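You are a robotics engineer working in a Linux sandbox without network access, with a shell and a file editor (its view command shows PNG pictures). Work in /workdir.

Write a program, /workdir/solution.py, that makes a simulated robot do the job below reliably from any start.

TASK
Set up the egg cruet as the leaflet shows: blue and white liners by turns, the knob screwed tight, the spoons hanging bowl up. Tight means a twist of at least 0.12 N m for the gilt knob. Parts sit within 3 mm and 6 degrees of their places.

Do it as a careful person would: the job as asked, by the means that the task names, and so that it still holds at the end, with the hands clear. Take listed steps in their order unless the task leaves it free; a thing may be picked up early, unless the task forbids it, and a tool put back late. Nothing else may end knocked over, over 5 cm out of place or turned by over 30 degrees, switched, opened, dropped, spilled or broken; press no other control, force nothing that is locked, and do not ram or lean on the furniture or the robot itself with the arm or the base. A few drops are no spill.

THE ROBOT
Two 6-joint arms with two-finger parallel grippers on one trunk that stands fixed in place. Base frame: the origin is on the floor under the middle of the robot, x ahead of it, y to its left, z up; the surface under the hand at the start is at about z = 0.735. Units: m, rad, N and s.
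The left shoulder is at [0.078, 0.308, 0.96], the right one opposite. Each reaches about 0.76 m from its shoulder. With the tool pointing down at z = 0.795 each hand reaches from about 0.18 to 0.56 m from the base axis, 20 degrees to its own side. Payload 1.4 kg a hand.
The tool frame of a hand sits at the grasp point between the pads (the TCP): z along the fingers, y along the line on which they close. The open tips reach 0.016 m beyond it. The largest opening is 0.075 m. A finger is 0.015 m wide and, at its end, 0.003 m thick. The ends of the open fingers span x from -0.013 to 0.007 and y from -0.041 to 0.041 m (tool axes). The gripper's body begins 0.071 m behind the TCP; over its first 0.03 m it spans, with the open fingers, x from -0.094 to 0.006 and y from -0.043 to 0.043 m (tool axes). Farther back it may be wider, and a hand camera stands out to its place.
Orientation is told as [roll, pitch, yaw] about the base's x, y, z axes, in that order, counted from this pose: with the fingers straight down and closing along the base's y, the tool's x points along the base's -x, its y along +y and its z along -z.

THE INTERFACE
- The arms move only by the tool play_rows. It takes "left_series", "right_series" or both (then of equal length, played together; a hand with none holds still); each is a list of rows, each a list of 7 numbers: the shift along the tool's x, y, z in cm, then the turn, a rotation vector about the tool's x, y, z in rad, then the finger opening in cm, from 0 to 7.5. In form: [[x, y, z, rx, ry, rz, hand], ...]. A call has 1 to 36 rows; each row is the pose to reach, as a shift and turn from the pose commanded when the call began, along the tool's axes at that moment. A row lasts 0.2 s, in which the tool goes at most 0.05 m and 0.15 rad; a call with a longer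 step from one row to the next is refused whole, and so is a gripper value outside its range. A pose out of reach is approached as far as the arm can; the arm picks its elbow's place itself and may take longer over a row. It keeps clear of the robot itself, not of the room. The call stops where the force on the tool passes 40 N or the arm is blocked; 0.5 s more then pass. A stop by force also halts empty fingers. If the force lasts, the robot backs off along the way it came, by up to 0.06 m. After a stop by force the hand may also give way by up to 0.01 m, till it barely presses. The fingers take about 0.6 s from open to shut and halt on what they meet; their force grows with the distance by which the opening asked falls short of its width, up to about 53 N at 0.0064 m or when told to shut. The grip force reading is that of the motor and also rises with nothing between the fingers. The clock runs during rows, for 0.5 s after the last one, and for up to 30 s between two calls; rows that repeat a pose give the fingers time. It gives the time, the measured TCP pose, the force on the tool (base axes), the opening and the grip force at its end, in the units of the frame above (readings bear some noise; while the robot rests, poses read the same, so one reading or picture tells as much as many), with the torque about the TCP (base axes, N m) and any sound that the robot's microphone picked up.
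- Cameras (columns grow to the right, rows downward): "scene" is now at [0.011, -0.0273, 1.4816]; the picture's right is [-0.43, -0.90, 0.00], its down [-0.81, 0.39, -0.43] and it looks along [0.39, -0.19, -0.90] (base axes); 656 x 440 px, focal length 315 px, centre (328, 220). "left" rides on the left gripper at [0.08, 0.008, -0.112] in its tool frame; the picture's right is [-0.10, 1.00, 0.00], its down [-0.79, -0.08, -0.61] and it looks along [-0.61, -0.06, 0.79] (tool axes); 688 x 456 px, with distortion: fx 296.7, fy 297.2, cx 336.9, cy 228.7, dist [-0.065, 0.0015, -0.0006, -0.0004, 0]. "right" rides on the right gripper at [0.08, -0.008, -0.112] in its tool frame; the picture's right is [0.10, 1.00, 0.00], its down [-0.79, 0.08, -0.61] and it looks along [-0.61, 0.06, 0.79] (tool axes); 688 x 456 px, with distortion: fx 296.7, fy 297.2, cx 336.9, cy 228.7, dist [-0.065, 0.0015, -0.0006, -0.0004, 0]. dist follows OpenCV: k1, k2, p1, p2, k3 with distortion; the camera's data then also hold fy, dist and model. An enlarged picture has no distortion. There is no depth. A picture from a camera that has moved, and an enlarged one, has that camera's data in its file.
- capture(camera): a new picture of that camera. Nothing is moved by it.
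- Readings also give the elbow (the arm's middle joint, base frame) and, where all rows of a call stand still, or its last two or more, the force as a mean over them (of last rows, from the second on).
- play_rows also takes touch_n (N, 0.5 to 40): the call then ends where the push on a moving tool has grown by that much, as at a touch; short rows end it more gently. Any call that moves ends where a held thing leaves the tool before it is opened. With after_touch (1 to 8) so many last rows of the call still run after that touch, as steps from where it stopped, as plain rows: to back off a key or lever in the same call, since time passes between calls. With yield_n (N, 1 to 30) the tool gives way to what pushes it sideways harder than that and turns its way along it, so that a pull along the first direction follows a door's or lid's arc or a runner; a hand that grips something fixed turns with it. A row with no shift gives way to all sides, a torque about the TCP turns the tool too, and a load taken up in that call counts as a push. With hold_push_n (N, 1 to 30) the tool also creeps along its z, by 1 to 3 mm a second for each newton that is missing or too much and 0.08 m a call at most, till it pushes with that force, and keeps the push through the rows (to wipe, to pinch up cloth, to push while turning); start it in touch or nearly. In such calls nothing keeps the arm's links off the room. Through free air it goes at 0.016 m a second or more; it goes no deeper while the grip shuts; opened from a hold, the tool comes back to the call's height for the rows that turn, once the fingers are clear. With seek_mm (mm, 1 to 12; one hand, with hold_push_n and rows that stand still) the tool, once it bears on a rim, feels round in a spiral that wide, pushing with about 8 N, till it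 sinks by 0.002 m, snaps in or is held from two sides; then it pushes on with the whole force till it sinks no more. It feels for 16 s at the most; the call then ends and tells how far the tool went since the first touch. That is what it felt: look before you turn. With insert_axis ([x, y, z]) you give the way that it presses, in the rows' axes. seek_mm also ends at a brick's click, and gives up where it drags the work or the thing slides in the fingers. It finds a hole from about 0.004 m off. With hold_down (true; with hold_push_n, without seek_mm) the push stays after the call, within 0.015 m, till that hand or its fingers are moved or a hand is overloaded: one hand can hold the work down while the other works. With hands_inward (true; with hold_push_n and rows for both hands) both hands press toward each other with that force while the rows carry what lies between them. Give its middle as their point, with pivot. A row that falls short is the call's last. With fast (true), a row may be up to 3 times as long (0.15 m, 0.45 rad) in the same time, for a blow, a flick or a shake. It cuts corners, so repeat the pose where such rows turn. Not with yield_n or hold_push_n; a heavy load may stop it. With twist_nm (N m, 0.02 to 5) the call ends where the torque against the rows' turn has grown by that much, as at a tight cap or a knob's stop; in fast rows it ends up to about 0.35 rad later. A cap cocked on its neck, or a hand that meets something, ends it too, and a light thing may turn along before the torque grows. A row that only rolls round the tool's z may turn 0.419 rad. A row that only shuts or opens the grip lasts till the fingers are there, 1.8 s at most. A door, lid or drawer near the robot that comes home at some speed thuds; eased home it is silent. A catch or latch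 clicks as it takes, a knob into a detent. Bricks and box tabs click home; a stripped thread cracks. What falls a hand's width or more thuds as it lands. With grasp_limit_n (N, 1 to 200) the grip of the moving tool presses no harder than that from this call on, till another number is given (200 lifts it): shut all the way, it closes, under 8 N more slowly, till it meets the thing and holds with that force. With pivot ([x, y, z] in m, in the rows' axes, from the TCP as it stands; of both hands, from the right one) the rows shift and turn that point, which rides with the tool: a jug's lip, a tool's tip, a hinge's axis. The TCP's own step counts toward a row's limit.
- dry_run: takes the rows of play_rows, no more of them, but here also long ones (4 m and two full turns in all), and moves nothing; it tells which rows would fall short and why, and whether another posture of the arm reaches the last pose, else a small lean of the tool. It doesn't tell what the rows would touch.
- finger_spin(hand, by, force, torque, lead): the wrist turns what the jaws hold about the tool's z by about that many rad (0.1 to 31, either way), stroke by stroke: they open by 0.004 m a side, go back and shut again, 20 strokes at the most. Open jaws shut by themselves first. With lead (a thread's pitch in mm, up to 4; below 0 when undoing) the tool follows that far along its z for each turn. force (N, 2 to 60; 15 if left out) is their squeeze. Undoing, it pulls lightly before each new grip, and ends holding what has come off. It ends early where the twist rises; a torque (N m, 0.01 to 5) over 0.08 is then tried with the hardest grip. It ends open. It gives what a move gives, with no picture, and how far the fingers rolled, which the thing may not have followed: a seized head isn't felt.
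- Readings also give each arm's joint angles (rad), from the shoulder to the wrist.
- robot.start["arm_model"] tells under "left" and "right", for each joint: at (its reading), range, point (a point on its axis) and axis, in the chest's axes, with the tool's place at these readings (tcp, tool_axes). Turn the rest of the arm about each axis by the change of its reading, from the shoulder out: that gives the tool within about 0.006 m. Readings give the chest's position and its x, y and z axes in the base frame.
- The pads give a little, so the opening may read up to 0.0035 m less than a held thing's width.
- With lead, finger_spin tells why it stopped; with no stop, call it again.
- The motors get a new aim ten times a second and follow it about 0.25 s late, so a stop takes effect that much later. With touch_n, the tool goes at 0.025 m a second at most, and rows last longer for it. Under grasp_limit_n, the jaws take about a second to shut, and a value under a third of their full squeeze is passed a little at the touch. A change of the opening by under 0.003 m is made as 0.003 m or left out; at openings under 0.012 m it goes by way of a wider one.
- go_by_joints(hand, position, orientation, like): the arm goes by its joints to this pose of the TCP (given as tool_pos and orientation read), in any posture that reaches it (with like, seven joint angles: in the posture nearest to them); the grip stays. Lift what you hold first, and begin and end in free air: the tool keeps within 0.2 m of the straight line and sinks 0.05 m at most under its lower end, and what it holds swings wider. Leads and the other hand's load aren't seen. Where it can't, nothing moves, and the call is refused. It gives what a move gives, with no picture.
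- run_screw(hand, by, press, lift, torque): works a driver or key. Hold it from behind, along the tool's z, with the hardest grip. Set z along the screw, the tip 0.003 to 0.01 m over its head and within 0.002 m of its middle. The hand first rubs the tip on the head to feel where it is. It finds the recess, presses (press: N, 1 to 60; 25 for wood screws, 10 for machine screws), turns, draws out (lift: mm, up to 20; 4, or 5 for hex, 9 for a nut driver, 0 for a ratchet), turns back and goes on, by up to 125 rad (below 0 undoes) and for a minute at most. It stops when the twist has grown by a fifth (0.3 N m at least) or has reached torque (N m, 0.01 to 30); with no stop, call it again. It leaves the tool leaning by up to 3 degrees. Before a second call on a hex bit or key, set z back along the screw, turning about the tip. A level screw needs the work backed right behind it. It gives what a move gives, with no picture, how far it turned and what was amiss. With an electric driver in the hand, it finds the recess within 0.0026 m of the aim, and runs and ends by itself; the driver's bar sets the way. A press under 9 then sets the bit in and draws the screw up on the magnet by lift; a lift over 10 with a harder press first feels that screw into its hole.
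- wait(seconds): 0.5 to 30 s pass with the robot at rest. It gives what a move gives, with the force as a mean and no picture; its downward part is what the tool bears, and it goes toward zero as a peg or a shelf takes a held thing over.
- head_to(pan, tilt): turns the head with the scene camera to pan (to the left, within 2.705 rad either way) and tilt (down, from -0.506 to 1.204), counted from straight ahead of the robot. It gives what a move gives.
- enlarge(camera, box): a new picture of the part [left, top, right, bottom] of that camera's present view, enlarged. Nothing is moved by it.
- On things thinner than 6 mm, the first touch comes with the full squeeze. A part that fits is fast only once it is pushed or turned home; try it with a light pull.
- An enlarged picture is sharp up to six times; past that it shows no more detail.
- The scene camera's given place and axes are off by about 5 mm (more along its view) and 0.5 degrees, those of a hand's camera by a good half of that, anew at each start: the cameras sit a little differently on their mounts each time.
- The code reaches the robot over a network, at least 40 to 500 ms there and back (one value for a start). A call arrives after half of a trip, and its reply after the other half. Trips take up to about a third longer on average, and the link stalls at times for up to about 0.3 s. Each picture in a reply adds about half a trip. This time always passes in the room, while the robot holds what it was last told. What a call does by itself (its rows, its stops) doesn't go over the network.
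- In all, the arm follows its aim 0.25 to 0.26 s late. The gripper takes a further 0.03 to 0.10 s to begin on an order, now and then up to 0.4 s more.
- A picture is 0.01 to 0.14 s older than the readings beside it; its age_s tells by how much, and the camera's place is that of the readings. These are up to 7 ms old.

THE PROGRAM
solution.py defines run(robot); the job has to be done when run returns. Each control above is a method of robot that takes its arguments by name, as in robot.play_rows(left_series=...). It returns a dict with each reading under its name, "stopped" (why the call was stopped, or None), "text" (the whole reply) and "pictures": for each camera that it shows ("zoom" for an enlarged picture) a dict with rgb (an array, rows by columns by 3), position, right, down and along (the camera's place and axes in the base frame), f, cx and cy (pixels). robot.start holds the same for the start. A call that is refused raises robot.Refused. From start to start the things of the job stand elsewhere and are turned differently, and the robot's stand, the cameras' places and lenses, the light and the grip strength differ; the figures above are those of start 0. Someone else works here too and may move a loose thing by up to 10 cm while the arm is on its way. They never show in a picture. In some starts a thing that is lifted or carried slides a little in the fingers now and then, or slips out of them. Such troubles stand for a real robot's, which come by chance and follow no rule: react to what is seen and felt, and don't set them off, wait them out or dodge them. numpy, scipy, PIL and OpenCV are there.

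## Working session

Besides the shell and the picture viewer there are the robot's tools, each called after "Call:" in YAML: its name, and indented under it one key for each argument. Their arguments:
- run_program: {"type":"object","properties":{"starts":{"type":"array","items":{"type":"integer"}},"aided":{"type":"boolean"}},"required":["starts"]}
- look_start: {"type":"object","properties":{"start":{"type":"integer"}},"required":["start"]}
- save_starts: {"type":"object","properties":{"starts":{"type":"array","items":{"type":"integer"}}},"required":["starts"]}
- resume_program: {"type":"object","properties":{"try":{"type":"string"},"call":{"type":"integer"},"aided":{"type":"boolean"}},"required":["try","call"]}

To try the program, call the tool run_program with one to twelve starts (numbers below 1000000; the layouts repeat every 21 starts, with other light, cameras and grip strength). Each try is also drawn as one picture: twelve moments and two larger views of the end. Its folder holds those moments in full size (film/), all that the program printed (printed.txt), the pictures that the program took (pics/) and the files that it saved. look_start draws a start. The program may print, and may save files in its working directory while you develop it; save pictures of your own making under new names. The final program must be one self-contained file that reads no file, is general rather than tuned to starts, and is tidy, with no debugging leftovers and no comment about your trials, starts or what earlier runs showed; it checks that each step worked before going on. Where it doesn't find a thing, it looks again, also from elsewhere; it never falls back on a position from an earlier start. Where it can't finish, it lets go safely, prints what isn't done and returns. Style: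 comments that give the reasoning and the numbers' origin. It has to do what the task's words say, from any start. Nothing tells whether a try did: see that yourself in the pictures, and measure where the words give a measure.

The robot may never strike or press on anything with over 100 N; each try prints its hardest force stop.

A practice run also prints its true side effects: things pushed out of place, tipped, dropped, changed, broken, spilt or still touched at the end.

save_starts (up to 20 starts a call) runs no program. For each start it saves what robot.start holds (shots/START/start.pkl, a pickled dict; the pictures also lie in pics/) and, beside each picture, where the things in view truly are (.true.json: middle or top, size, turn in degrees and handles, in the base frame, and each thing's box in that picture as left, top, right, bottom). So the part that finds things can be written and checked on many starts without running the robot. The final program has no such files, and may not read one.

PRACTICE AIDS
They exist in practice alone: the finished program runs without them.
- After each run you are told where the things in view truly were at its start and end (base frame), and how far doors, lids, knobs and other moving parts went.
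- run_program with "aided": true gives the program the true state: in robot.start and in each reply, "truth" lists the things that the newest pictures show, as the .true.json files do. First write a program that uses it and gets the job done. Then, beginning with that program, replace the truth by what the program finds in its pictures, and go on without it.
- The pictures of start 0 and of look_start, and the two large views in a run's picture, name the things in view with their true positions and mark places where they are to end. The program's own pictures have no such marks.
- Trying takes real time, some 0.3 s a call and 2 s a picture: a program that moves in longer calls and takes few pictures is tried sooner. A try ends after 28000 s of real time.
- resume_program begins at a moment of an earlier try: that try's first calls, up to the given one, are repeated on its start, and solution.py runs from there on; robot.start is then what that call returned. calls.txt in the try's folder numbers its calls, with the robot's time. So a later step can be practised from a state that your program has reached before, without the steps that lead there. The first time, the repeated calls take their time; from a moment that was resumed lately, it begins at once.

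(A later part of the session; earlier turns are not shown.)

```bash
cd /workdir; cat src/c_vision.py
```

```text
# ---------------------------------------------------------------- finding shapes in pictures

def camera_of(picture):
    axes = np.c_[picture["right"], picture["down"], picture["along"]]
    return pose(picture["position"], turn(rotvec(axes)))


class View:
    """A picture without distortion and the pose of its camera (x right, y down, z along)."""

    BINS = 16  # directions of an edge that the coarse search tells apart

    def __init__(self, picture, camera):
        self.camera, self.f = camera, picture["f"]
        self.centre = np.array([picture["cx"], picture["cy"]]) - 0.5
        self.size = np.array(picture["rgb"].shape[1::-1])
        rgb = cv2.GaussianBlur(picture["rgb"].astype(np.float32), (0, 0), 0.8)
        r, g, b = cv2.split(rgb)
        gilt = (np.minimum(r, g) - b - 0.3 * np.abs(r - g)) / (r + g + b + 45)  # wood is redder
        self.layers = np.dstack([rgb, gilt])
        self.maps = {}

    def pixels(self, points):
        seen = carry(inv(self.camera), points)
        return self.centre + self.f * seen[..., :2] / np.maximum(seen[..., 2:], 0.01)

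    def pixels_per_metre(self, point):
        return self.f / max(carry(inv(self.camera), point)[2], 0.01)

    def on_level(self, pixels, z):
        """Where the pixels' rays meet the level z."""
        slopes = (np.atleast_2d(pixels) - self.centre) / self.f
        rays = np.c_[slopes, np.ones(len(slopes))] @ self.camera[:3, :3].T
        return self.camera[:3, 3] + rays * (z - self.camera[2, 3]) / rays[:, 2:]

    def colours(self, pixels):
        return cv2.remap(self.layers, np.float32(pixels), None, cv2.INTER_LINEAR,
                         borderMode=cv2.BORDER_REPLICATE)

    @staticmethod
    def strength(change, brightness, tint):
        """How clear an edge is, from the layers' change over two pixels outward. The factors
        make a faint but sure edge of either kind come out near 0.1."""
        if tint == GILT:
            return -2.5 * change[..., 3]
        size = np.sqrt(np.einsum("...i,...i", change[..., :3], change[..., :3]) / 3)
        if tint == DARK:
            size = size * (change[..., :3].max(-1) > 0)
        return size / (brightness + 20)

    def edge_map(self, tint, slack):
        """For each direction and pixel: is there such an edge within `slack` pixels? Speckle and
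        glitter have edges everywhere, so half of the neighbourhood's mean is taken off."""
        if (tint, slack) not in self.maps:
            dx, dy = (cv2.Sobel(self.layers, -1, *order, scale=0.25) for order in ((1, 0), (0, 1)))
            brightness = cv2.blur(self.layers[..., 1], (9, 9))
            count = self.BINS // 2 if tint == PLAIN else self.BINS
            raw = [self.strength(np.float32(np.cos(a)) * dx + np.float32(np.sin(a)) * dy,
                                 brightness, tint)
                   for a in np.arange(count) * 2 * np.pi / self.BINS]
            maps = []
            for k, across in enumerate(raw):
                clear = np.maximum(across - np.abs(raw[(k + self.BINS // 4) % count]), 0)
                clear = cv2.dilate(clear / (clear + 0.1), np.ones((2 * slack + 1,) * 2))
                maps.append(clear - 0.5 * cv2.blur(clear, (8 * slack + 9,) * 2))
            self.maps[tint, slack] = np.array(maps)
        return self.maps[tint, slack]

    def nearest_edges(self, pixels, normals, tints, reach):
        """Searches `reach` pixels either way along each normal. Gives the distance to the best
        edge there, near ones being preferred, and its strength."""
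        step = max(0.5, reach / 16)
        offsets = np.arange(-np.ceil(reach / step) - 1, np.ceil(reach / step) + 2) * step
        line, wide = pixels[:, None] + offsets[:, None] * normals[:, None], max(1, step)
        outer, inner = (self.colours(line + s * wide * normals[:, None]) for s in (1, -1))
        brightness = outer[..., :3].mean((1, 2))[:, None]
        edge = np.zeros(line.shape[:2])
        for tint in np.unique(tints):
            rows = tints == tint
            edge[rows] = self.strength((outer - inner)[rows], brightness[rows], tint)
        before, here, after = edge[:, :-2], edge[:, 1:-1], edge[:, 2:]
        peaks = np.where((here > before) & (here >= after), np.maximum(here, 0), 0)
        best = np.argmax(peaks / (peaks + 0.2) * np.exp(-0.7 * (offsets[1:-1] / reach) ** 2), 1)
        before, here, after, peaks = (v[np.arange(len(best)), best]
                                      for v in (before, here, after, peaks))
        between = 0.5 * (before - after) / np.minimum(before - 2 * here + after, -1e-9)
        return offsets[1:-1][best] + step * np.clip(between, -0.5, 0.5), peaks

    def outline(self, shape, T, others=(), spacing=2.0 * MM):
        """The shape's edge points that are in sight (in its own frame), their outward normals in
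        the picture, and their tints. `others` are (solid, pose) pairs that may hide them."""
        eye, found = self.camera[:3, 3], []
        for solid, place in shape.at(T):
            points, runs, outs = solid.edges(carry(inv(place), eye), spacing)
            outs = outs @ inv(place)[:3, :3]
            found.append(np.c_[carry(place, points), runs @ place[:3, :3].T,
                               outs / np.linalg.norm(outs, axis=1, keepdims=True),
                               np.full(len(points), solid.tint)])
        found = np.vstack(found)
        pixels = self.pixels(found[:, :3])
        found = found[np.all((pixels > 3) & (pixels < self.size - 4), axis=1)]
        for solid, place in shape.at(T) + list(others):
            back = inv(place)  # rays start a little off the surface, or it would hide itself
            found = found[~solid.hides(carry(back, found[:, :3] + 0.7 * MM * found[:, 6:9]),
                                       carry(back, eye))]
        points, runs, outs, tints = np.split(found, [3, 6, 9], axis=1)
        pixels = self.pixels(points)
        normals = (self.pixels(points + 1e-4 * runs) - pixels)[:, ::-1] * [1, -1]
        normals /= np.linalg.norm(normals, axis=1, keepdims=True) + 1e-12
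        normals[np.sum(normals * (self.pixels(points + 1e-4 * outs) - pixels), 1) < 0] *= -1
        return carry(inv(T), points), normals, tints[:, 0].astype(int)

    def scan(self, shape, T, shifts, stride, others=()):
        """A coarse score for the shape at T moved by each of the shifts, which lie stride apart."""
        points, normals, tints = self.outline(shape, T, others, spacing=4 * MM)
        if len(points) < 8:
            return np.zeros(len(shifts))
        chosen = np.unique(np.linspace(0, len(points) - 1, 120).astype(int))
        points, normals, tints = points[chosen], normals[chosen], tints[chosen]
        seen = (np.float32(carry(inv(self.camera) @ T, points)).T[:, None]
                + np.float32(shifts @ self.camera[:3, :3]).T[..., None])
        column, row = (np.clip(seen[i] / seen[2] * np.float32(self.f) + np.float32(self.centre[i])
                               + 0.5, 0, self.size[i] - 1).astype(np.int32) for i in (0, 1))
        bins = np.round(np.arctan2(*normals.T[::-1]) * self.BINS / (2 * np.pi)).astype(int)
        slack = 2 ** int(np.log2(max(0.6 * stride * self.pixels_per_metre(T[:3, 3]), 1)))
        total = 0
        for tint in np.unique(tints):
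            maps, own = self.edge_map(tint, slack), tints == tint
            total = total + maps[bins[own] % len(maps), row[:, own], column[:, own]].sum(1)
        return total / len(points)


Match = namedtuple("Match", "pose score doubt")  # score: 0 to 1; doubt: the pose's covariance


def doubt(shift, tilt, axes=np.eye(3), lever=np.zeros(3)):
    """The covariance of a pose from its spreads along and about the given axes. The turns are
    about a point from which `lever` leads to the pose's origin."""
    spread = np.kron(np.eye(2), axes) * np.r_[np.broadcast_to(shift, 3), np.broadcast_to(tilt, 3)]
    spread[:3] += np.cross(spread[3:].T, lever).T
    return spread @ spread.T


def fit(sights, shape, T, reach, expected, spread):
    """Moves the shape from T till its edges lie on those in the pictures. `sights` are pairs of a
    view and the solids that may hide the shape in it. The search starts `reach` (m) wide and
    narrows; what the pictures leave open is settled by the expected pose and its covariance."""
    prior, rounds = inv(spread), max(0, int(np.ceil(np.log(reach / (0.4 * MM)) / np.log(1.5))))
    for round_, reach in enumerate(reach / 1.5 ** np.minimum(np.arange(rounds + 2), rounds)):
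        if round_ % 3 == 0:
            outlines = [view.outline(shape, T, others) for view, others in sights]
        slopes, gaps, weights, widths, scores = [], [], [], [], []
        for (view, _), (points, normals, tints) in zip(sights, outlines):
            if len(points) < 8:
                continue
            points = carry(T, points)
            pixels, seen = view.pixels(points), carry(inv(view.camera), points)
            width = max(1.5, reach * view.f / seen[:, 2].mean())
            gap, strength = view.nearest_edges(pixels, normals, tints, width)
            push = np.c_[normals, -np.sum(normals * seen[:, :2], 1) / seen[:, 2]]
            push = (push * view.f / seen[:, 2:]) @ view.camera[:3, :3].T
            slopes.append(np.c_[push, np.cross(points - T[:3, 3], push)])
            gaps.append(gap)
            weights.append(strength ** 2 / (strength ** 2 + 0.06 ** 2))
            widths.append(np.full(len(gap), 0.4 * width))
            scores.append(weights[-1] * (np.abs(gap) < 0.7 * width))
        if not slopes:
            return Match(T, 0.0, spread)
        slope, gap, weight, width = map(np.concatenate, (slopes, gaps, weights, widths))
        change, off = np.zeros(6), difference(expected, T)
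        for _ in range(3):  # neighbouring points err alike, so each counts as a quarter only
            trust = 0.25 * weight / (width ** 2 + (gap - slope @ change) ** 2)
            normal = slope.T @ (slope * trust[:, None]) + prior
            change = np.linalg.solve(normal, slope.T @ (trust * gap) + prior @ off)
        T = nudged(T, change)
    scores = np.concatenate(scores)  # a handful of points may match anything
    return Match(T, float(scores.sum() / max(len(scores), 30)), inv(normal))


def peaks_of(places, scores, count, apart):
    """The indices of the best scores whose places are at least `apart` from each other."""
    chosen, scores = [], np.array(scores, float)
    while len(chosen) < count and scores.max() > 0:
        chosen.append(int(np.argmax(scores)))
        scores[np.linalg.norm(places - places[chosen[-1]], axis=1) < apart] = 0
    return chosen


def lattice(stride, *half_widths):
    axes = [np.arange(-int(half / stride), int(half / stride) + 1) * stride for half in half_widths]
    return np.stack(np.meshgrid(*axes), -1).reshape(-1, len(axes))


def locate(view, shape, guesses, window, spread, others=(), tries=3):
    """The best match of the shape near any of the guessed poses; window holds the half widths of
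    the search along x, y and z."""
    stride = max(1.5 * MM, max(window) / 20)
    shifts = lattice(stride, *window)
    scores = np.array([view.scan(shape, T, shifts, stride, others) for T in guesses])
    best = Match(guesses[0], 0.0, spread)
    starts = [(row[k], shifted(T, shifts[k])) for T, row in zip(guesses, scores)
              for k in peaks_of(shifts, row, tries, 2.5 * stride)]
    for _, T in sorted(starts, key=lambda start: -start[0])[:tries]:
        best = max(best, fit([(view, others)], shape, T, 1.5 * stride, T, spread),
                   key=lambda match: match.score)
    return best


def locate_part(view, shape, guesses, window, spread, others=(), tries=3):
    """As locate, but the ring's small holes get a search of their own once its disc is found."""
    match = locate(view, shape, guesses, window, spread, others, tries)
    if shape is RING:
        turns = match.pose @ spun(np.arange(-30, 30, 3) * DEG)
        match = max(match, locate(view, shape, turns, [3 * MM] * 3, spread, others, tries),
                    key=lambda option: option.score)
    return match


def mosaic(pictures):
    """Joins enlargements of one view. Their borders fade into each other and so make no edges."""
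    f = min(p["f"] for p in pictures)
    corners = np.array([(np.array([[0, 0], p["rgb"].shape[1::-1]]) - [p["cx"], p["cy"]]) * f / p["f"]
                        for p in pictures])
    centre = -corners[:, 0].min(0)
    size = tuple(np.ceil(corners[:, 1].max(0) + centre).astype(int))
    total = 0
    for p, (corner, _) in zip(pictures, corners):
        rows, columns = (np.minimum(np.arange(n), np.arange(n)[::-1]) + 1e-2 for n in p["rgb"].shape[:2])
        weight = np.float32(np.outer(rows, columns))[..., None]
        scale = f / p["f"]
        place = np.c_[scale * np.eye(2), corner + centre + 0.5 * scale - 0.5]
        total = total + cv2.warpAffine(np.dstack([p["rgb"] * weight, weight]), place, size)
    return dict(pictures[0], rgb=total[..., :3] / (total[..., 3:] + 1e-9), f=f,
                cx=centre[0], cy=centre[1])
```

```bash
cd /workdir; cat src/d_survey.py src/e_arm.py
```

```text
# ---------------------------------------------------------------- what stands where

class Thing:
    """host: the stand or the rack, if the thing is on it and moves with it; seat: its seat there."""

    def __init__(self, shape, T, host=None, seat=None):
        self.shape, self.pose, self.host, self.seat = shape, T, host, seat
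        self.score = 0.0  # how well it matched in the first survey that it was checked in

    @property
    def middle(self):
        return carry(self.pose, self.shape.middle)


def solids(things, *without):
    return [piece for thing in things if thing not in without
            for piece in thing.shape.at(thing.pose)]


def resting(shape, tilt, heading):
    """The shape on the level z = 0 with its middle over the origin, its top tipped to heading."""
    R = turn(heading * UP) @ turn([0, tilt, 0])
    cloud = shape.cloud @ R.T
    return pose(-np.r_[cloud[:, :2].mean(0), cloud[:, 2].min()], R)


@cache
def ways_to_rest(shape, fallen):
    """Poses to search for: upright or leaning (one side of the foot on the 8 mm step of the mat),
    or else fallen over."""
    headings = np.arange(16) * np.pi / 8
    if shape is RING:
        return [resting(shape, np.pi * fallen, yaw) for yaw in np.arange(6) * 10 * DEG]
    if shape is SPOON:
        return [resting(shape, np.pi / 2, a) for a in np.arange(48) * np.pi / 24 if fallen]
    lying = [resting(shape, np.pi / 2, a) for a in headings]
    if shape is KNOB:  # it hardly stands by itself
        return [] if fallen else [resting(shape, 0, 0)] + lying
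    if fallen:
        return lying + [resting(shape, np.pi, 0)]
    return [resting(shape, 0, 0)] + [resting(shape, 16 * DEG, a) for a in headings[::4]]


def has_colour(view, shape, T):
    """Edges alone cannot tell the two kinds of liner apart, nor a thing from a stray pattern."""
    r, g, b, gilt = view.colours(view.pixels(carry(T, shape.cloud[::7]))[None])[0].T
    blue = np.median((b - (r + g) / 2) / (r + g + b + 45))
    if shape in (KNOB, SPOON):
        return np.percentile(gilt, 80) > 0.1
    return blue > 0.13 if shape is BLUE_LINER else blue < 0.1


def likely_places(view, shape, fallen, count, middle, half, others):
    """Up to `count` places within `half` of `middle` where the shape may be, best first. The area is
    cut into fields, since a thing shows other edges when it is seen from another side."""
    stride, half = 4 * MM, np.divide(half, [2, 4])
    shifts = lattice(stride, *(half + stride), 0)
    places, scores = [], []
    for field, T in product(half * list(product((-1, 1), (-3, -1, 1, 3))), ways_to_rest(shape, fallen)):
        T = shifted(T, middle + np.r_[field, 0])
        row = view.scan(shape, T, shifts, stride)
        for k in peaks_of(shifts, row, 6, 0.02):
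            if has_colour(view, shape, shifted(T, shifts[k])):
                places.append(carry(T, shape.middle) + shifts[k])
                scores.append(row[k])
    if not places:
        return []
    places, scores = np.array(places), np.array(scores)
    for solid, T in others:  # what a known thing covers in the picture is explained by that thing
        scores[solid.hides(carry(inv(T), places), carry(inv(T), view.camera[:3, 3]))] *= 0.5
    return [np.r_[places[k][:2], middle[2]] for k in peaks_of(places, scores, count, 0.02)]


def sits_on(seat, T):
    """Is a part at T (in the stand's frame) on this seat? A part that has caught on something is
    6 mm or more too high, or leans by 8 degrees or more; the limits lie between that and the
    pictures' own error. The knob sinks below its seat as it is screwed in."""
    off = T[:3, 3] + (0.073 * (T[:3, 2] - UP) if seat.shape is SPOON else 0) - seat.place[:3, 3]
    lowest = -0.012 if seat.shape is KNOB else -3.5 * MM
    slack = 5 * MM if seat.shape is SPOON else 3.5 * MM  # the holes turn with the ring's play
    return flat(off) < slack and lowest < off[2] < 3.5 * MM and tilt_of(T) < 7 * DEG


TABLE_HALF = np.array([0.3, 0.5])  # the kit's spread round the stand, and 10 cm for what is moved
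ON_TABLE = doubt([0.01, 0.01, 0.004], 0.15)  # 4 mm: it stands on the mat or beside it
SURE = 0.5  # the least score of a true match where the place is unknown
LIKELY = 0.35  # and where the thing is expected


class Scene:
    """What the head's camera sees while both arms are out of its way. The world's frame is the
    base frame, set right by the few mm and tenths of a degree that make the stand level."""

    def __init__(self, robot):
        self.robot, self.correction = robot, np.eye(4)
        self.things = [Thing(DECK, np.eye(4))]
        self.stand = self.rack = self.lens = None
        self.middle = np.array([0.42, 0, 0.735 - TABLE + MAT])  # of the mat, once the stand is found

    def face(self, pan):
        self.robot.head_to(pan=pan, tilt=1.05)  # from the deck's edge to beyond the arms' reach
        self.lens = self.robot.capture(camera="scene")["pictures"]["scene"]
        return self.view(self.lens)

    def view(self, picture):
        return View(picture, camera_of(picture) @ self.correction)

    def enlarged(self, points):
        seen = carry(inv(camera_of(self.lens) @ self.correction), points)
        return enlargement(self.robot, "scene", self.lens, seen[:, :2] / seen[:, 2:])

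    def close_view(self, points):
        return self.view(self.enlarged(points))

    def table_view(self):
        corners = self.middle + np.array(box((-0.25, 0.35), (-0.2, 0.2), (0,)))
        return self.view(mosaic([self.enlarged(corners + [0, y, 0]) for y in (-0.31, 0, 0.31)]))

    def find_fixtures(self):
        """The stand, the leaflet and the rack with its spoons."""
        for pan in (0.0, 0.35, -0.35):
            view = self.face(pan)
            guesses = pose(self.middle - MAT * UP) @ spun(np.arange(-30, 30, 6) * DEG)
            loose = doubt(0.02, [0.02, 0.02, 0.1])
            rough = locate(view, STAND, guesses, (0.2, 0.36, 0), loose, tries=5).pose
            stand = locate(self.close_view(around(rough, 0.12)), STAND,
                           rough @ spun(np.arange(-30, 30, 4) * DEG), (0.012, 0.012, 0), loose)
            if stand.score > 0.7:
                break
        else:
            raise Trouble("the stand is nowhere to be seen")
        level = pose(stand.pose[:3, 3], turn(wrap(yaw_of(stand.pose), 60 * DEG) * UP))
        askew = pose(stand.pose[:3, 3], turn(yaw_of(stand.pose) * UP)) @ inv(stand.pose)
        self.correction = inv(view.camera) @ askew @ view.camera
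        self.stand, self.middle = Thing(STAND, level), level[:3, 3] + MAT * UP
        leaflet = locate(self.view(self.lens), LEAFLET,
                         pose(level[:3, 3] + [0.35, 0, TABLE]) @ spun(np.arange(-24, 25, 3) * DEG),
                         (0.12, 0.3, 0), doubt([0.02, 0.02, 0.003], [0.01, 0.05, 0.1]))
        self.things += [self.stand] + [Thing(LEAFLET, leaflet.pose)] * (leaflet.score > SURE)
        rack = locate(self.table_view(), FULL_RACK,
                      pose(self.middle + [0.08, 0, 0]) @ spun(np.arange(-15, 16, 2.5) * DEG),
                      (0.16, 0.36, 0), doubt([0.02, 0.02, 0.001], [0.003, 0.003, 0.1]), tries=5)
        if rack.score < SURE:
            raise Trouble("the rack with the spoons is nowhere to be seen")
        self.rack = Thing(RACK, rack.pose)
        self.things += [self.rack] + [Thing(SPOON, rack.pose @ slot, self.rack) for slot in SLOT_PLACES]

    # ------------------------------------------------------------ the state of the job

    def loose(self, *shapes):
        return [thing for thing in self.things if thing.shape in shapes and not thing.seat]

    def seated(self, shape):
        return [thing for thing in self.things if thing.shape is shape and thing.seat]

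    def open_seats(self, seats):
        return [seat for seat in seats if not any(thing.seat is seat for thing in self.things)]

    def missing(self):
        return KIT - Counter(thing.shape for thing in self.things)

    def whole(self, host):
        """The host and what is on it as one shape, and the solids of all else."""
        own = [thing for thing in self.things if host in (thing, thing.host)]
        pieces = [(solid, inv(host.pose) @ T) for solid, T in solids(own)]
        return Shape(host.shape.name, pieces), solids(self.things, *own)

    def enter(self, shape, T, stand):
        """Notes a part that is seen at T while the stand is seen at `stand`."""
        thing = Thing(shape, self.stand.pose @ inv(stand) @ T)
        for seat in self.open_seats(SEATS):
            if seat.shape is shape and sits_on(seat, inv(stand) @ T):
                thing.host, thing.seat = self.stand, seat
                if shape in (CUP, BLUE_LINER, WHITE_LINER):  # the seat is surer than the sight
                    thing.pose = self.stand.pose @ seat.place
        self.things.append(thing)
        return thing

    # ------------------------------------------------------------ looking over the table

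    def survey(self):
        """Checks that each thing is still where it was, and searches for the parts that aren't."""
        table, cruet = self.table_view(), self.close_view(around(self.stand.pose, 0.12))
        self.track(self.rack, table, table)
        if self.track(self.stand, cruet, table):
            cruet = self.close_view(around(self.stand.pose, 0.12))
        for thing in self.loose(*KIT):
            score = fit([(table, solids(self.things, thing))], thing.shape, thing.pose, 1.0 * MM,
                        thing.pose, doubt(1.5 * MM, 0.03)).score
            if score < max(0.7 * thing.score, 0.3):
                self.things.remove(thing)
            thing.score = thing.score or score
        for fallen in (False, True):
            self.search(table, self.close_view, self.middle + [0.05, 0, -3 * MM], TABLE_HALF, fallen)
            if not fallen:
                self.search_seats(cruet)

    def track(self, host, view, table):
        """Follows the stand or the rack if it has been pushed. Tells whether it went far."""
        shape, others = self.whole(host)
        level = doubt([0.01, 0.01, 0.3 * MM], [0.002, 0.002, 0.1])
        match = locate(view, shape, host.pose @ spun(np.arange(-9, 10, 3) * DEG), (0.006, 0.006, 0),
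                       level, others)
        if match.score < SURE:
            match = max(match, locate(table, shape, host.pose @ spun(np.arange(-27, 28, 3) * DEG),
                                      (0.12, 0.12, 0), level, tries=5), key=lambda m: m.score)
        if match.score < LIKELY:
            return False
        way = flat(match.pose[:3, 3] - host.pose[:3, 3])
        if way > 1.5 * MM or abs(yaw_of(inv(host.pose) @ match.pose)) > 1.5 * DEG:
            motion = match.pose @ inv(host.pose)
            for thing in self.things:
                if host in (thing, thing.host):
                    thing.pose = motion @ thing.pose
        return way > 0.02

    def search(self, view, closer, middle, half, fallen):
        """Takes a closer look at each likely place; keeps the best matches that don't overlap."""
        found, close_views, others = [], [], solids(self.things)
        for shape, count in self.missing().items():
            for place in likely_places(view, shape, fallen, count + 3, middle, half, others):
                guesses = [shifted(T, place) for T in ways_to_rest(shape, fallen)]
                rough = locate(view, shape, guesses, (0.008, 0.008, 0), ON_TABLE, others)
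                if rough.score < LIKELY or not self.is_free(Thing(shape, rough.pose)):
                    continue
                near = [v for at, v in close_views if flat(at - place) < 0.02]
                if not near:
                    near = [closer(around(pose(place), 0.06))]
                    close_views.append((place, near[0]))
                match = locate_part(near[0], shape, guesses, (0.008, 0.008, 0), ON_TABLE, others, 4)
                if match.score > SURE and has_colour(near[0], shape, match.pose):
                    found.append((match.score, Thing(shape, match.pose)))
        for _, thing in sorted(found, key=lambda pair: -pair[0]):
            if thing.shape in self.missing() and self.is_free(thing):
                self.things.append(thing)

    def search_seats(self, view):
        """A part that is missed may be on a seat after all, or be caught askew on one."""

    def is_free(self, thing):
        """Two things can't be in one place: is the middle of this one clear of the others?"""
        return not any(np.linalg.norm(carry(other.pose, other.shape.cloud[::9]) - thing.middle,
                                      axis=1).min() < 0.016 for other in self.things)

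    def free_spots(self, count):
        """Places on the mat (0.28 x 0.72 m round the stand) that are far from all things."""
        spots = self.middle + lattice(0.02, 0.101, 0.321, 0)
        taken = np.vstack([carry(thing.pose, thing.shape.cloud[::9]) for thing in self.things])
        room = cKDTree(taken[:, :2]).query(spots[:, :2])[0]
        return spots[peaks_of(spots, np.minimum(room, 0.08) - 0.02 * flat(spots - self.middle),
                              count, 0.09)]


def around(T, radius):
    """Points that frame a picture of what stands at T."""
    return T[:3, 3] + polar(radius, np.arange(12) * 30 * DEG, 0.02)


# ---------------------------------------------------------------- keeping clear

class Terrain:
    """The heights of all things over a grid. Each counts as solid down to the table, so that
    whatever is clear of it at one height is clear all the way up."""

    CELL, LAYERS = 2 * MM, 14
    CORNER, SIZE = np.array([-0.2, -0.9]), (650, 900)

    def __init__(self, things, floor):
        self.floor = floor
        heights = np.zeros(self.SIZE, np.float32)
        for thing in things:
            points = carry(thing.pose, thing.shape.cloud)
            np.maximum.at(heights.ravel(), self.cells(points), np.float32(points[:, 2]))
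        layers = []
        for k in range(self.LAYERS):  # crosses and squares by turns widen it evenly all round
            form = cv2.MORPH_CROSS if k % 2 else cv2.MORPH_RECT
            heights = cv2.dilate(heights, cv2.getStructuringElement(form, (3, 3))) + self.CELL
            layers.append(heights.ravel())
        self.layers = np.stack(layers, 1)

    def cells(self, points):
        index = ((points[..., :2] - self.CORNER) / self.CELL).astype(int)
        return np.ravel_multi_index((index[..., 0], index[..., 1]), self.SIZE, mode="clip")

    def depth(self, points):
        """How far the points have to rise to be clear of all things."""
        return max(0.0, float(np.max(self.layers[self.cells(points), 0] - points[:, 2])))

    def room(self, poses, cloud):
        """For each pose of the cloud, its least distance from the things (up to 28 mm) and from the
        floor. What lies at or beyond the TCP is meant to come near the floor."""
        points = cloud @ poses[:, :3, :3].transpose(0, 2, 1) + poses[:, None, :3, 3]
        free = (points[..., 2:] > self.layers[self.cells(points)]).all(1).sum(1) * self.CELL
        above = points[..., 2] - self.floor + np.where(cloud[:, 2] > -0.012, 0.012, 0)
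        return np.minimum(free, above.min(1))


@cache
def hand_cloud(millimetres):
    """Points on the hand, closer together on the fingers, which pass nearest to things."""
    coarse, fine = (hand_shape(millimetres).surface(spacing) for spacing in (0.016, 0.006))
    return np.vstack([coarse, fine[fine[:, 2] > -0.035]])


def crowding(room):
    """The cost of passing this near to a thing: the hand's place is sure to a few mm only."""
    return np.exp(-room / (5 * MM))


# ---------------------------------------------------------------- one arm with its hand and camera

class Arm:
    """Moves one hand in the world's frame. The joints' readings are off by constant angles, and the
    camera sits a little askew; both are worked out from sightings of known points."""

    # Expected errors: six joints, the arm's footing (shift and tilt), the camera (shift and turn).
    ERRORS = np.r_[[0.04] * 6, [8 * MM] * 3, [0.005] * 3, [3 * MM] * 3, [0.005] * 3]

    def __init__(self, robot, side):
        self.robot, self.side, start = robot, side, robot.start
        self.model = self.chain = Chain(start, side)
        self.lens = start["pictures"][side]
        self.load, self.load_width = None, 0.0  # the thing in the fingers, posed in the tool frame
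        self.read(start)
        self.aim, self.opening = self.q, min(self.width, 0.075)
        self.told_mount = self.mount = inv(self.model.forward(self.q)[0]) @ camera_of(self.lens)
        self.errors, self.sightings, self.seen_tcp = np.zeros(len(self.ERRORS)), [], None

    def read(self, reply):
        axes = Rotation.from_euler("xyz", reply[self.side + "_orientation"]).as_matrix()
        self.q = self.model.inverse(pose(reply[self.side + "_tool_pos"], axes @ FINGERS_DOWN))[0][0]
        self.width, self.reply = reply[self.side + "_grip_width"], reply

    @property
    def tool(self):
        return self.chain.forward(self.q)[0]

    @property
    def aimed(self):
        return self.chain.forward(self.aim)[0]

    @property
    def solids(self):
        """What of the hand can hide things from its camera: the fingers."""
        return hand_shape(round(self.width / MM)).at(self.tool)[len(PALM):]

    # ------------------------------------------------------------ seeing and calibrating

    def look(self, points, margin=0.01):
        """An enlargement of the hand camera's picture round the points."""
        seen = carry(inv(self.tool @ self.mount), points)
        slopes, spare = seen[:, :2] / seen[:, 2:], margin / seen[:, 2:]
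        slopes = np.clip(np.vstack([slopes - spare, slopes + spare]), -1.2, 1.2)
        slopes *= 1 + self.lens["dist"][0] * np.sum(slopes ** 2, 1, keepdims=True)
        picture = enlargement(self.robot, self.side, self.lens, slopes)
        self.q = self.model.inverse(camera_of(picture) @ inv(self.told_mount))[0][0]
        return View(picture, self.tool @ self.mount)

    def with_errors(self, errors):
        centre = pose(self.model.points[0])
        footing = centre @ nudged(np.eye(4), errors[6:12]) @ inv(centre)
        return Chain(self.robot.start, self.side, errors[:6], footing), nudged(self.told_mount, errors[12:])

    def calibrate(self, seen=(), true=(), spread=1.0 * MM):
        """Learns that the points which the camera now places at `seen` really lie at `true`."""
        for a, b in zip(seen, true):
            self.sightings.append((self.q, carry(inv(self.tool @ self.mount), a), b, spread))
        q, seen, true, spread = map(np.array, zip(*self.sightings))

        def misses(scaled):
            chain, mount = self.with_errors(scaled * self.ERRORS)
            cameras = chain.forward(q) @ mount
            miss = (cameras[:, :3, :3] @ seen[..., None])[..., 0] + cameras[:, :3, 3] - true
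            tcp = [] if self.seen_tcp is None else carry(mount, self.seen_tcp) / (0.1 * MM)
            return np.r_[(miss / spread[:, None]).ravel(), tcp, scaled]

        self.errors = self.ERRORS * least_squares(misses, self.errors / self.ERRORS, loss="soft_l1",
                                                  f_scale=2, max_nfev=30).x
        self.chain, self.mount = self.with_errors(self.errors)

    # ------------------------------------------------------------ moving

    def play(self, postures, step, **options):
        """Plays a path of postures in rows of at most `step` (m), gently at both ends. Rows count
        from the pose last commanded, which is kept as self.aim. Gives the reason of a stop."""
        path = self.model.forward(np.vstack([self.aim, postures]))
        moves = np.array([difference(b, a) for a, b in zip(path, path[1:])])
        lengths = np.r_[0, np.cumsum(np.maximum(np.linalg.norm(moves[:, :3], axis=1) / step,
                                                np.linalg.norm(moves[:, 3:], axis=1) / 0.11) + 1e-9)]
        count = int(np.ceil(lengths[-1]))
        marks = np.r_[0.35, np.arange(1, count), count - 0.35, count] * lengths[-1] / count
        rows = np.transpose([np.interp(marks, lengths, joint)
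                             for joint in np.vstack([self.aim, postures]).T])
        for part in np.array_split(rows, -(-len(rows) // 36)):
            series = [[float(v) for v in (*T[:3, 3] * 100, *rotvec(T[:3, :3]), self.opening * 100)]
                      for T in inv(self.model.forward(self.aim)[0]) @ self.model.forward(part)]
            self.read(self.robot.play_rows(**{self.side + "_series": series}, **options))
            self.aim = self.q if self.reply["stopped"] else part[-1]
            if self.load and self.width < 0.4 * self.load_width:
                name, self.load = self.load.shape.name, None
                raise Trouble(f"the {name} has slipped out of the fingers")
            if self.reply["stopped"]:
                break
        return self.reply["stopped"]

    def line(self, start, goal):
        """Postures along the straight way from one pose to another, as far as they are in reach."""
        change = difference(goal, start)
        count = int(max(np.linalg.norm(change[:3]) / 0.01, np.linalg.norm(change[3:]) / 0.08)) + 1
        return self.chain.inverse([nudged(start, change * (k + 1) / count) for k in range(count)])[0]

    def glide(self, goal, step=0.012, **options):
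        return self.play(self.line(self.aimed, goal), step, **options)

    def sink(self, goal, step=0.008, **options):
        """Goes down to the goal from a pose that was itself reached going down. The joints' friction
        leaves the hand about as far off its aim each time, so the aim is counted from the hand."""
        self.aim = self.q
        return self.glide(goal, step, **options)

    def jaws(self, opening, **options):
        self.opening = float(np.clip(opening, 0, 0.075))
        row = [0.0] * 6 + [self.opening * 100]
        self.read(self.robot.play_rows(**{self.side + "_series": [row]}, **options))

    def lower(self, goal, step=0.004):
        """Sinks to the goal or till something bears; gives the height that is left. A change in the
        joints' friction can feel like a touch, so a stop counts only if the next try gains nothing."""
        for _ in range(5):
            before = self.tool[2, 3]
            self.sink(goal, step, touch_n=8)
            if self.tool[2, 3] < goal[2, 3] + 2.5 * MM or self.tool[2, 3] > before - 1.0 * MM:
                break
        return self.tool[2, 3] - goal[2, 3]

    def rise(self, height, step=0.008):
        """Goes straight up. The hand may hang a cm below its aim, which is made up for."""
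        goal = shifted(self.tool, height * UP)
        self.glide(shifted(self.aimed, height * UP), step)
        if self.tool[2, 3] < goal[2, 3] - 5 * MM:
            self.glide(shifted(self.aimed, (goal[2, 3] - self.tool[2, 3]) * UP), step)

    def travel(self, goal, terrain):
        """Goes up, across by the joints, and down to the goal, as high as the things in between
        call for."""
        cloud = hand_cloud(round(max(self.width, self.opening) / MM))
        if self.load:
            cloud = np.vstack([cloud, carry(self.load.pose, self.load.shape.cloud[::15])])

        def column(T, rise):  # near the end of reach it bends, and may then come near to things
            postures = self.line(T, shifted(T, rise * UP))
            poses = self.chain.forward(postures)
            bent = flat(poses[:, :3, 3] - T[:3, 3]) > 3 * MM
            return rise, postures, terrain.room(poses, cloud)[bent].min(initial=1)

        ups, downs = ([column(T, rise) for rise in (0.0, 0.025, 0.055, 0.09, 0.13, 0.18)]
                      for T in (self.aimed, goal))
        lowest, path = np.inf, None
        for (rise, up, up_room), (fall, down, down_room) in product(ups, downs[1:]):
            cost = 3 * (rise + fall)
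            if cost < lowest:
                across = np.linspace(up[-1], down[-1], 30)
                rooms = terrain.room(self.chain.forward(across), cloud)
                least = min(rooms.min(), up_room, down_room)
                cost += 5 * crowding(rooms).mean() + 5 * crowding(least)
                if cost < lowest and least > 0:
                    lowest, path = cost, np.vstack([up, across, down[::-1], self.chain.inverse(goal)[0]])
        if path is None:
            raise Trouble(f"the {self.side} hand has no clear way")
        stop = self.play(path, 0.03)
        if stop:
            raise Trouble(f"the {self.side} hand was stopped on its way ({stop})")


def enlargement(robot, camera, lens, slopes):
    """The camera's picture enlarged round the given directions, but not past its sharpness."""
    size = np.array(lens["rgb"].shape[1::-1])
    pixels = np.clip(slopes * lens["f"] + [lens["cx"], lens["cy"]], 0, size)
    half = size / 2 * np.clip(np.max(np.ptp(pixels, axis=0) / size), 1 / 6, 1)
    middle = np.clip((pixels.min(0) + pixels.max(0)) / 2, half, size - half)
    corners = [int(round(v)) for v in (*(middle - half), *(middle + half))]
    return robot.enlarge(camera=camera, box=corners)["pictures"]["zoom"]
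```

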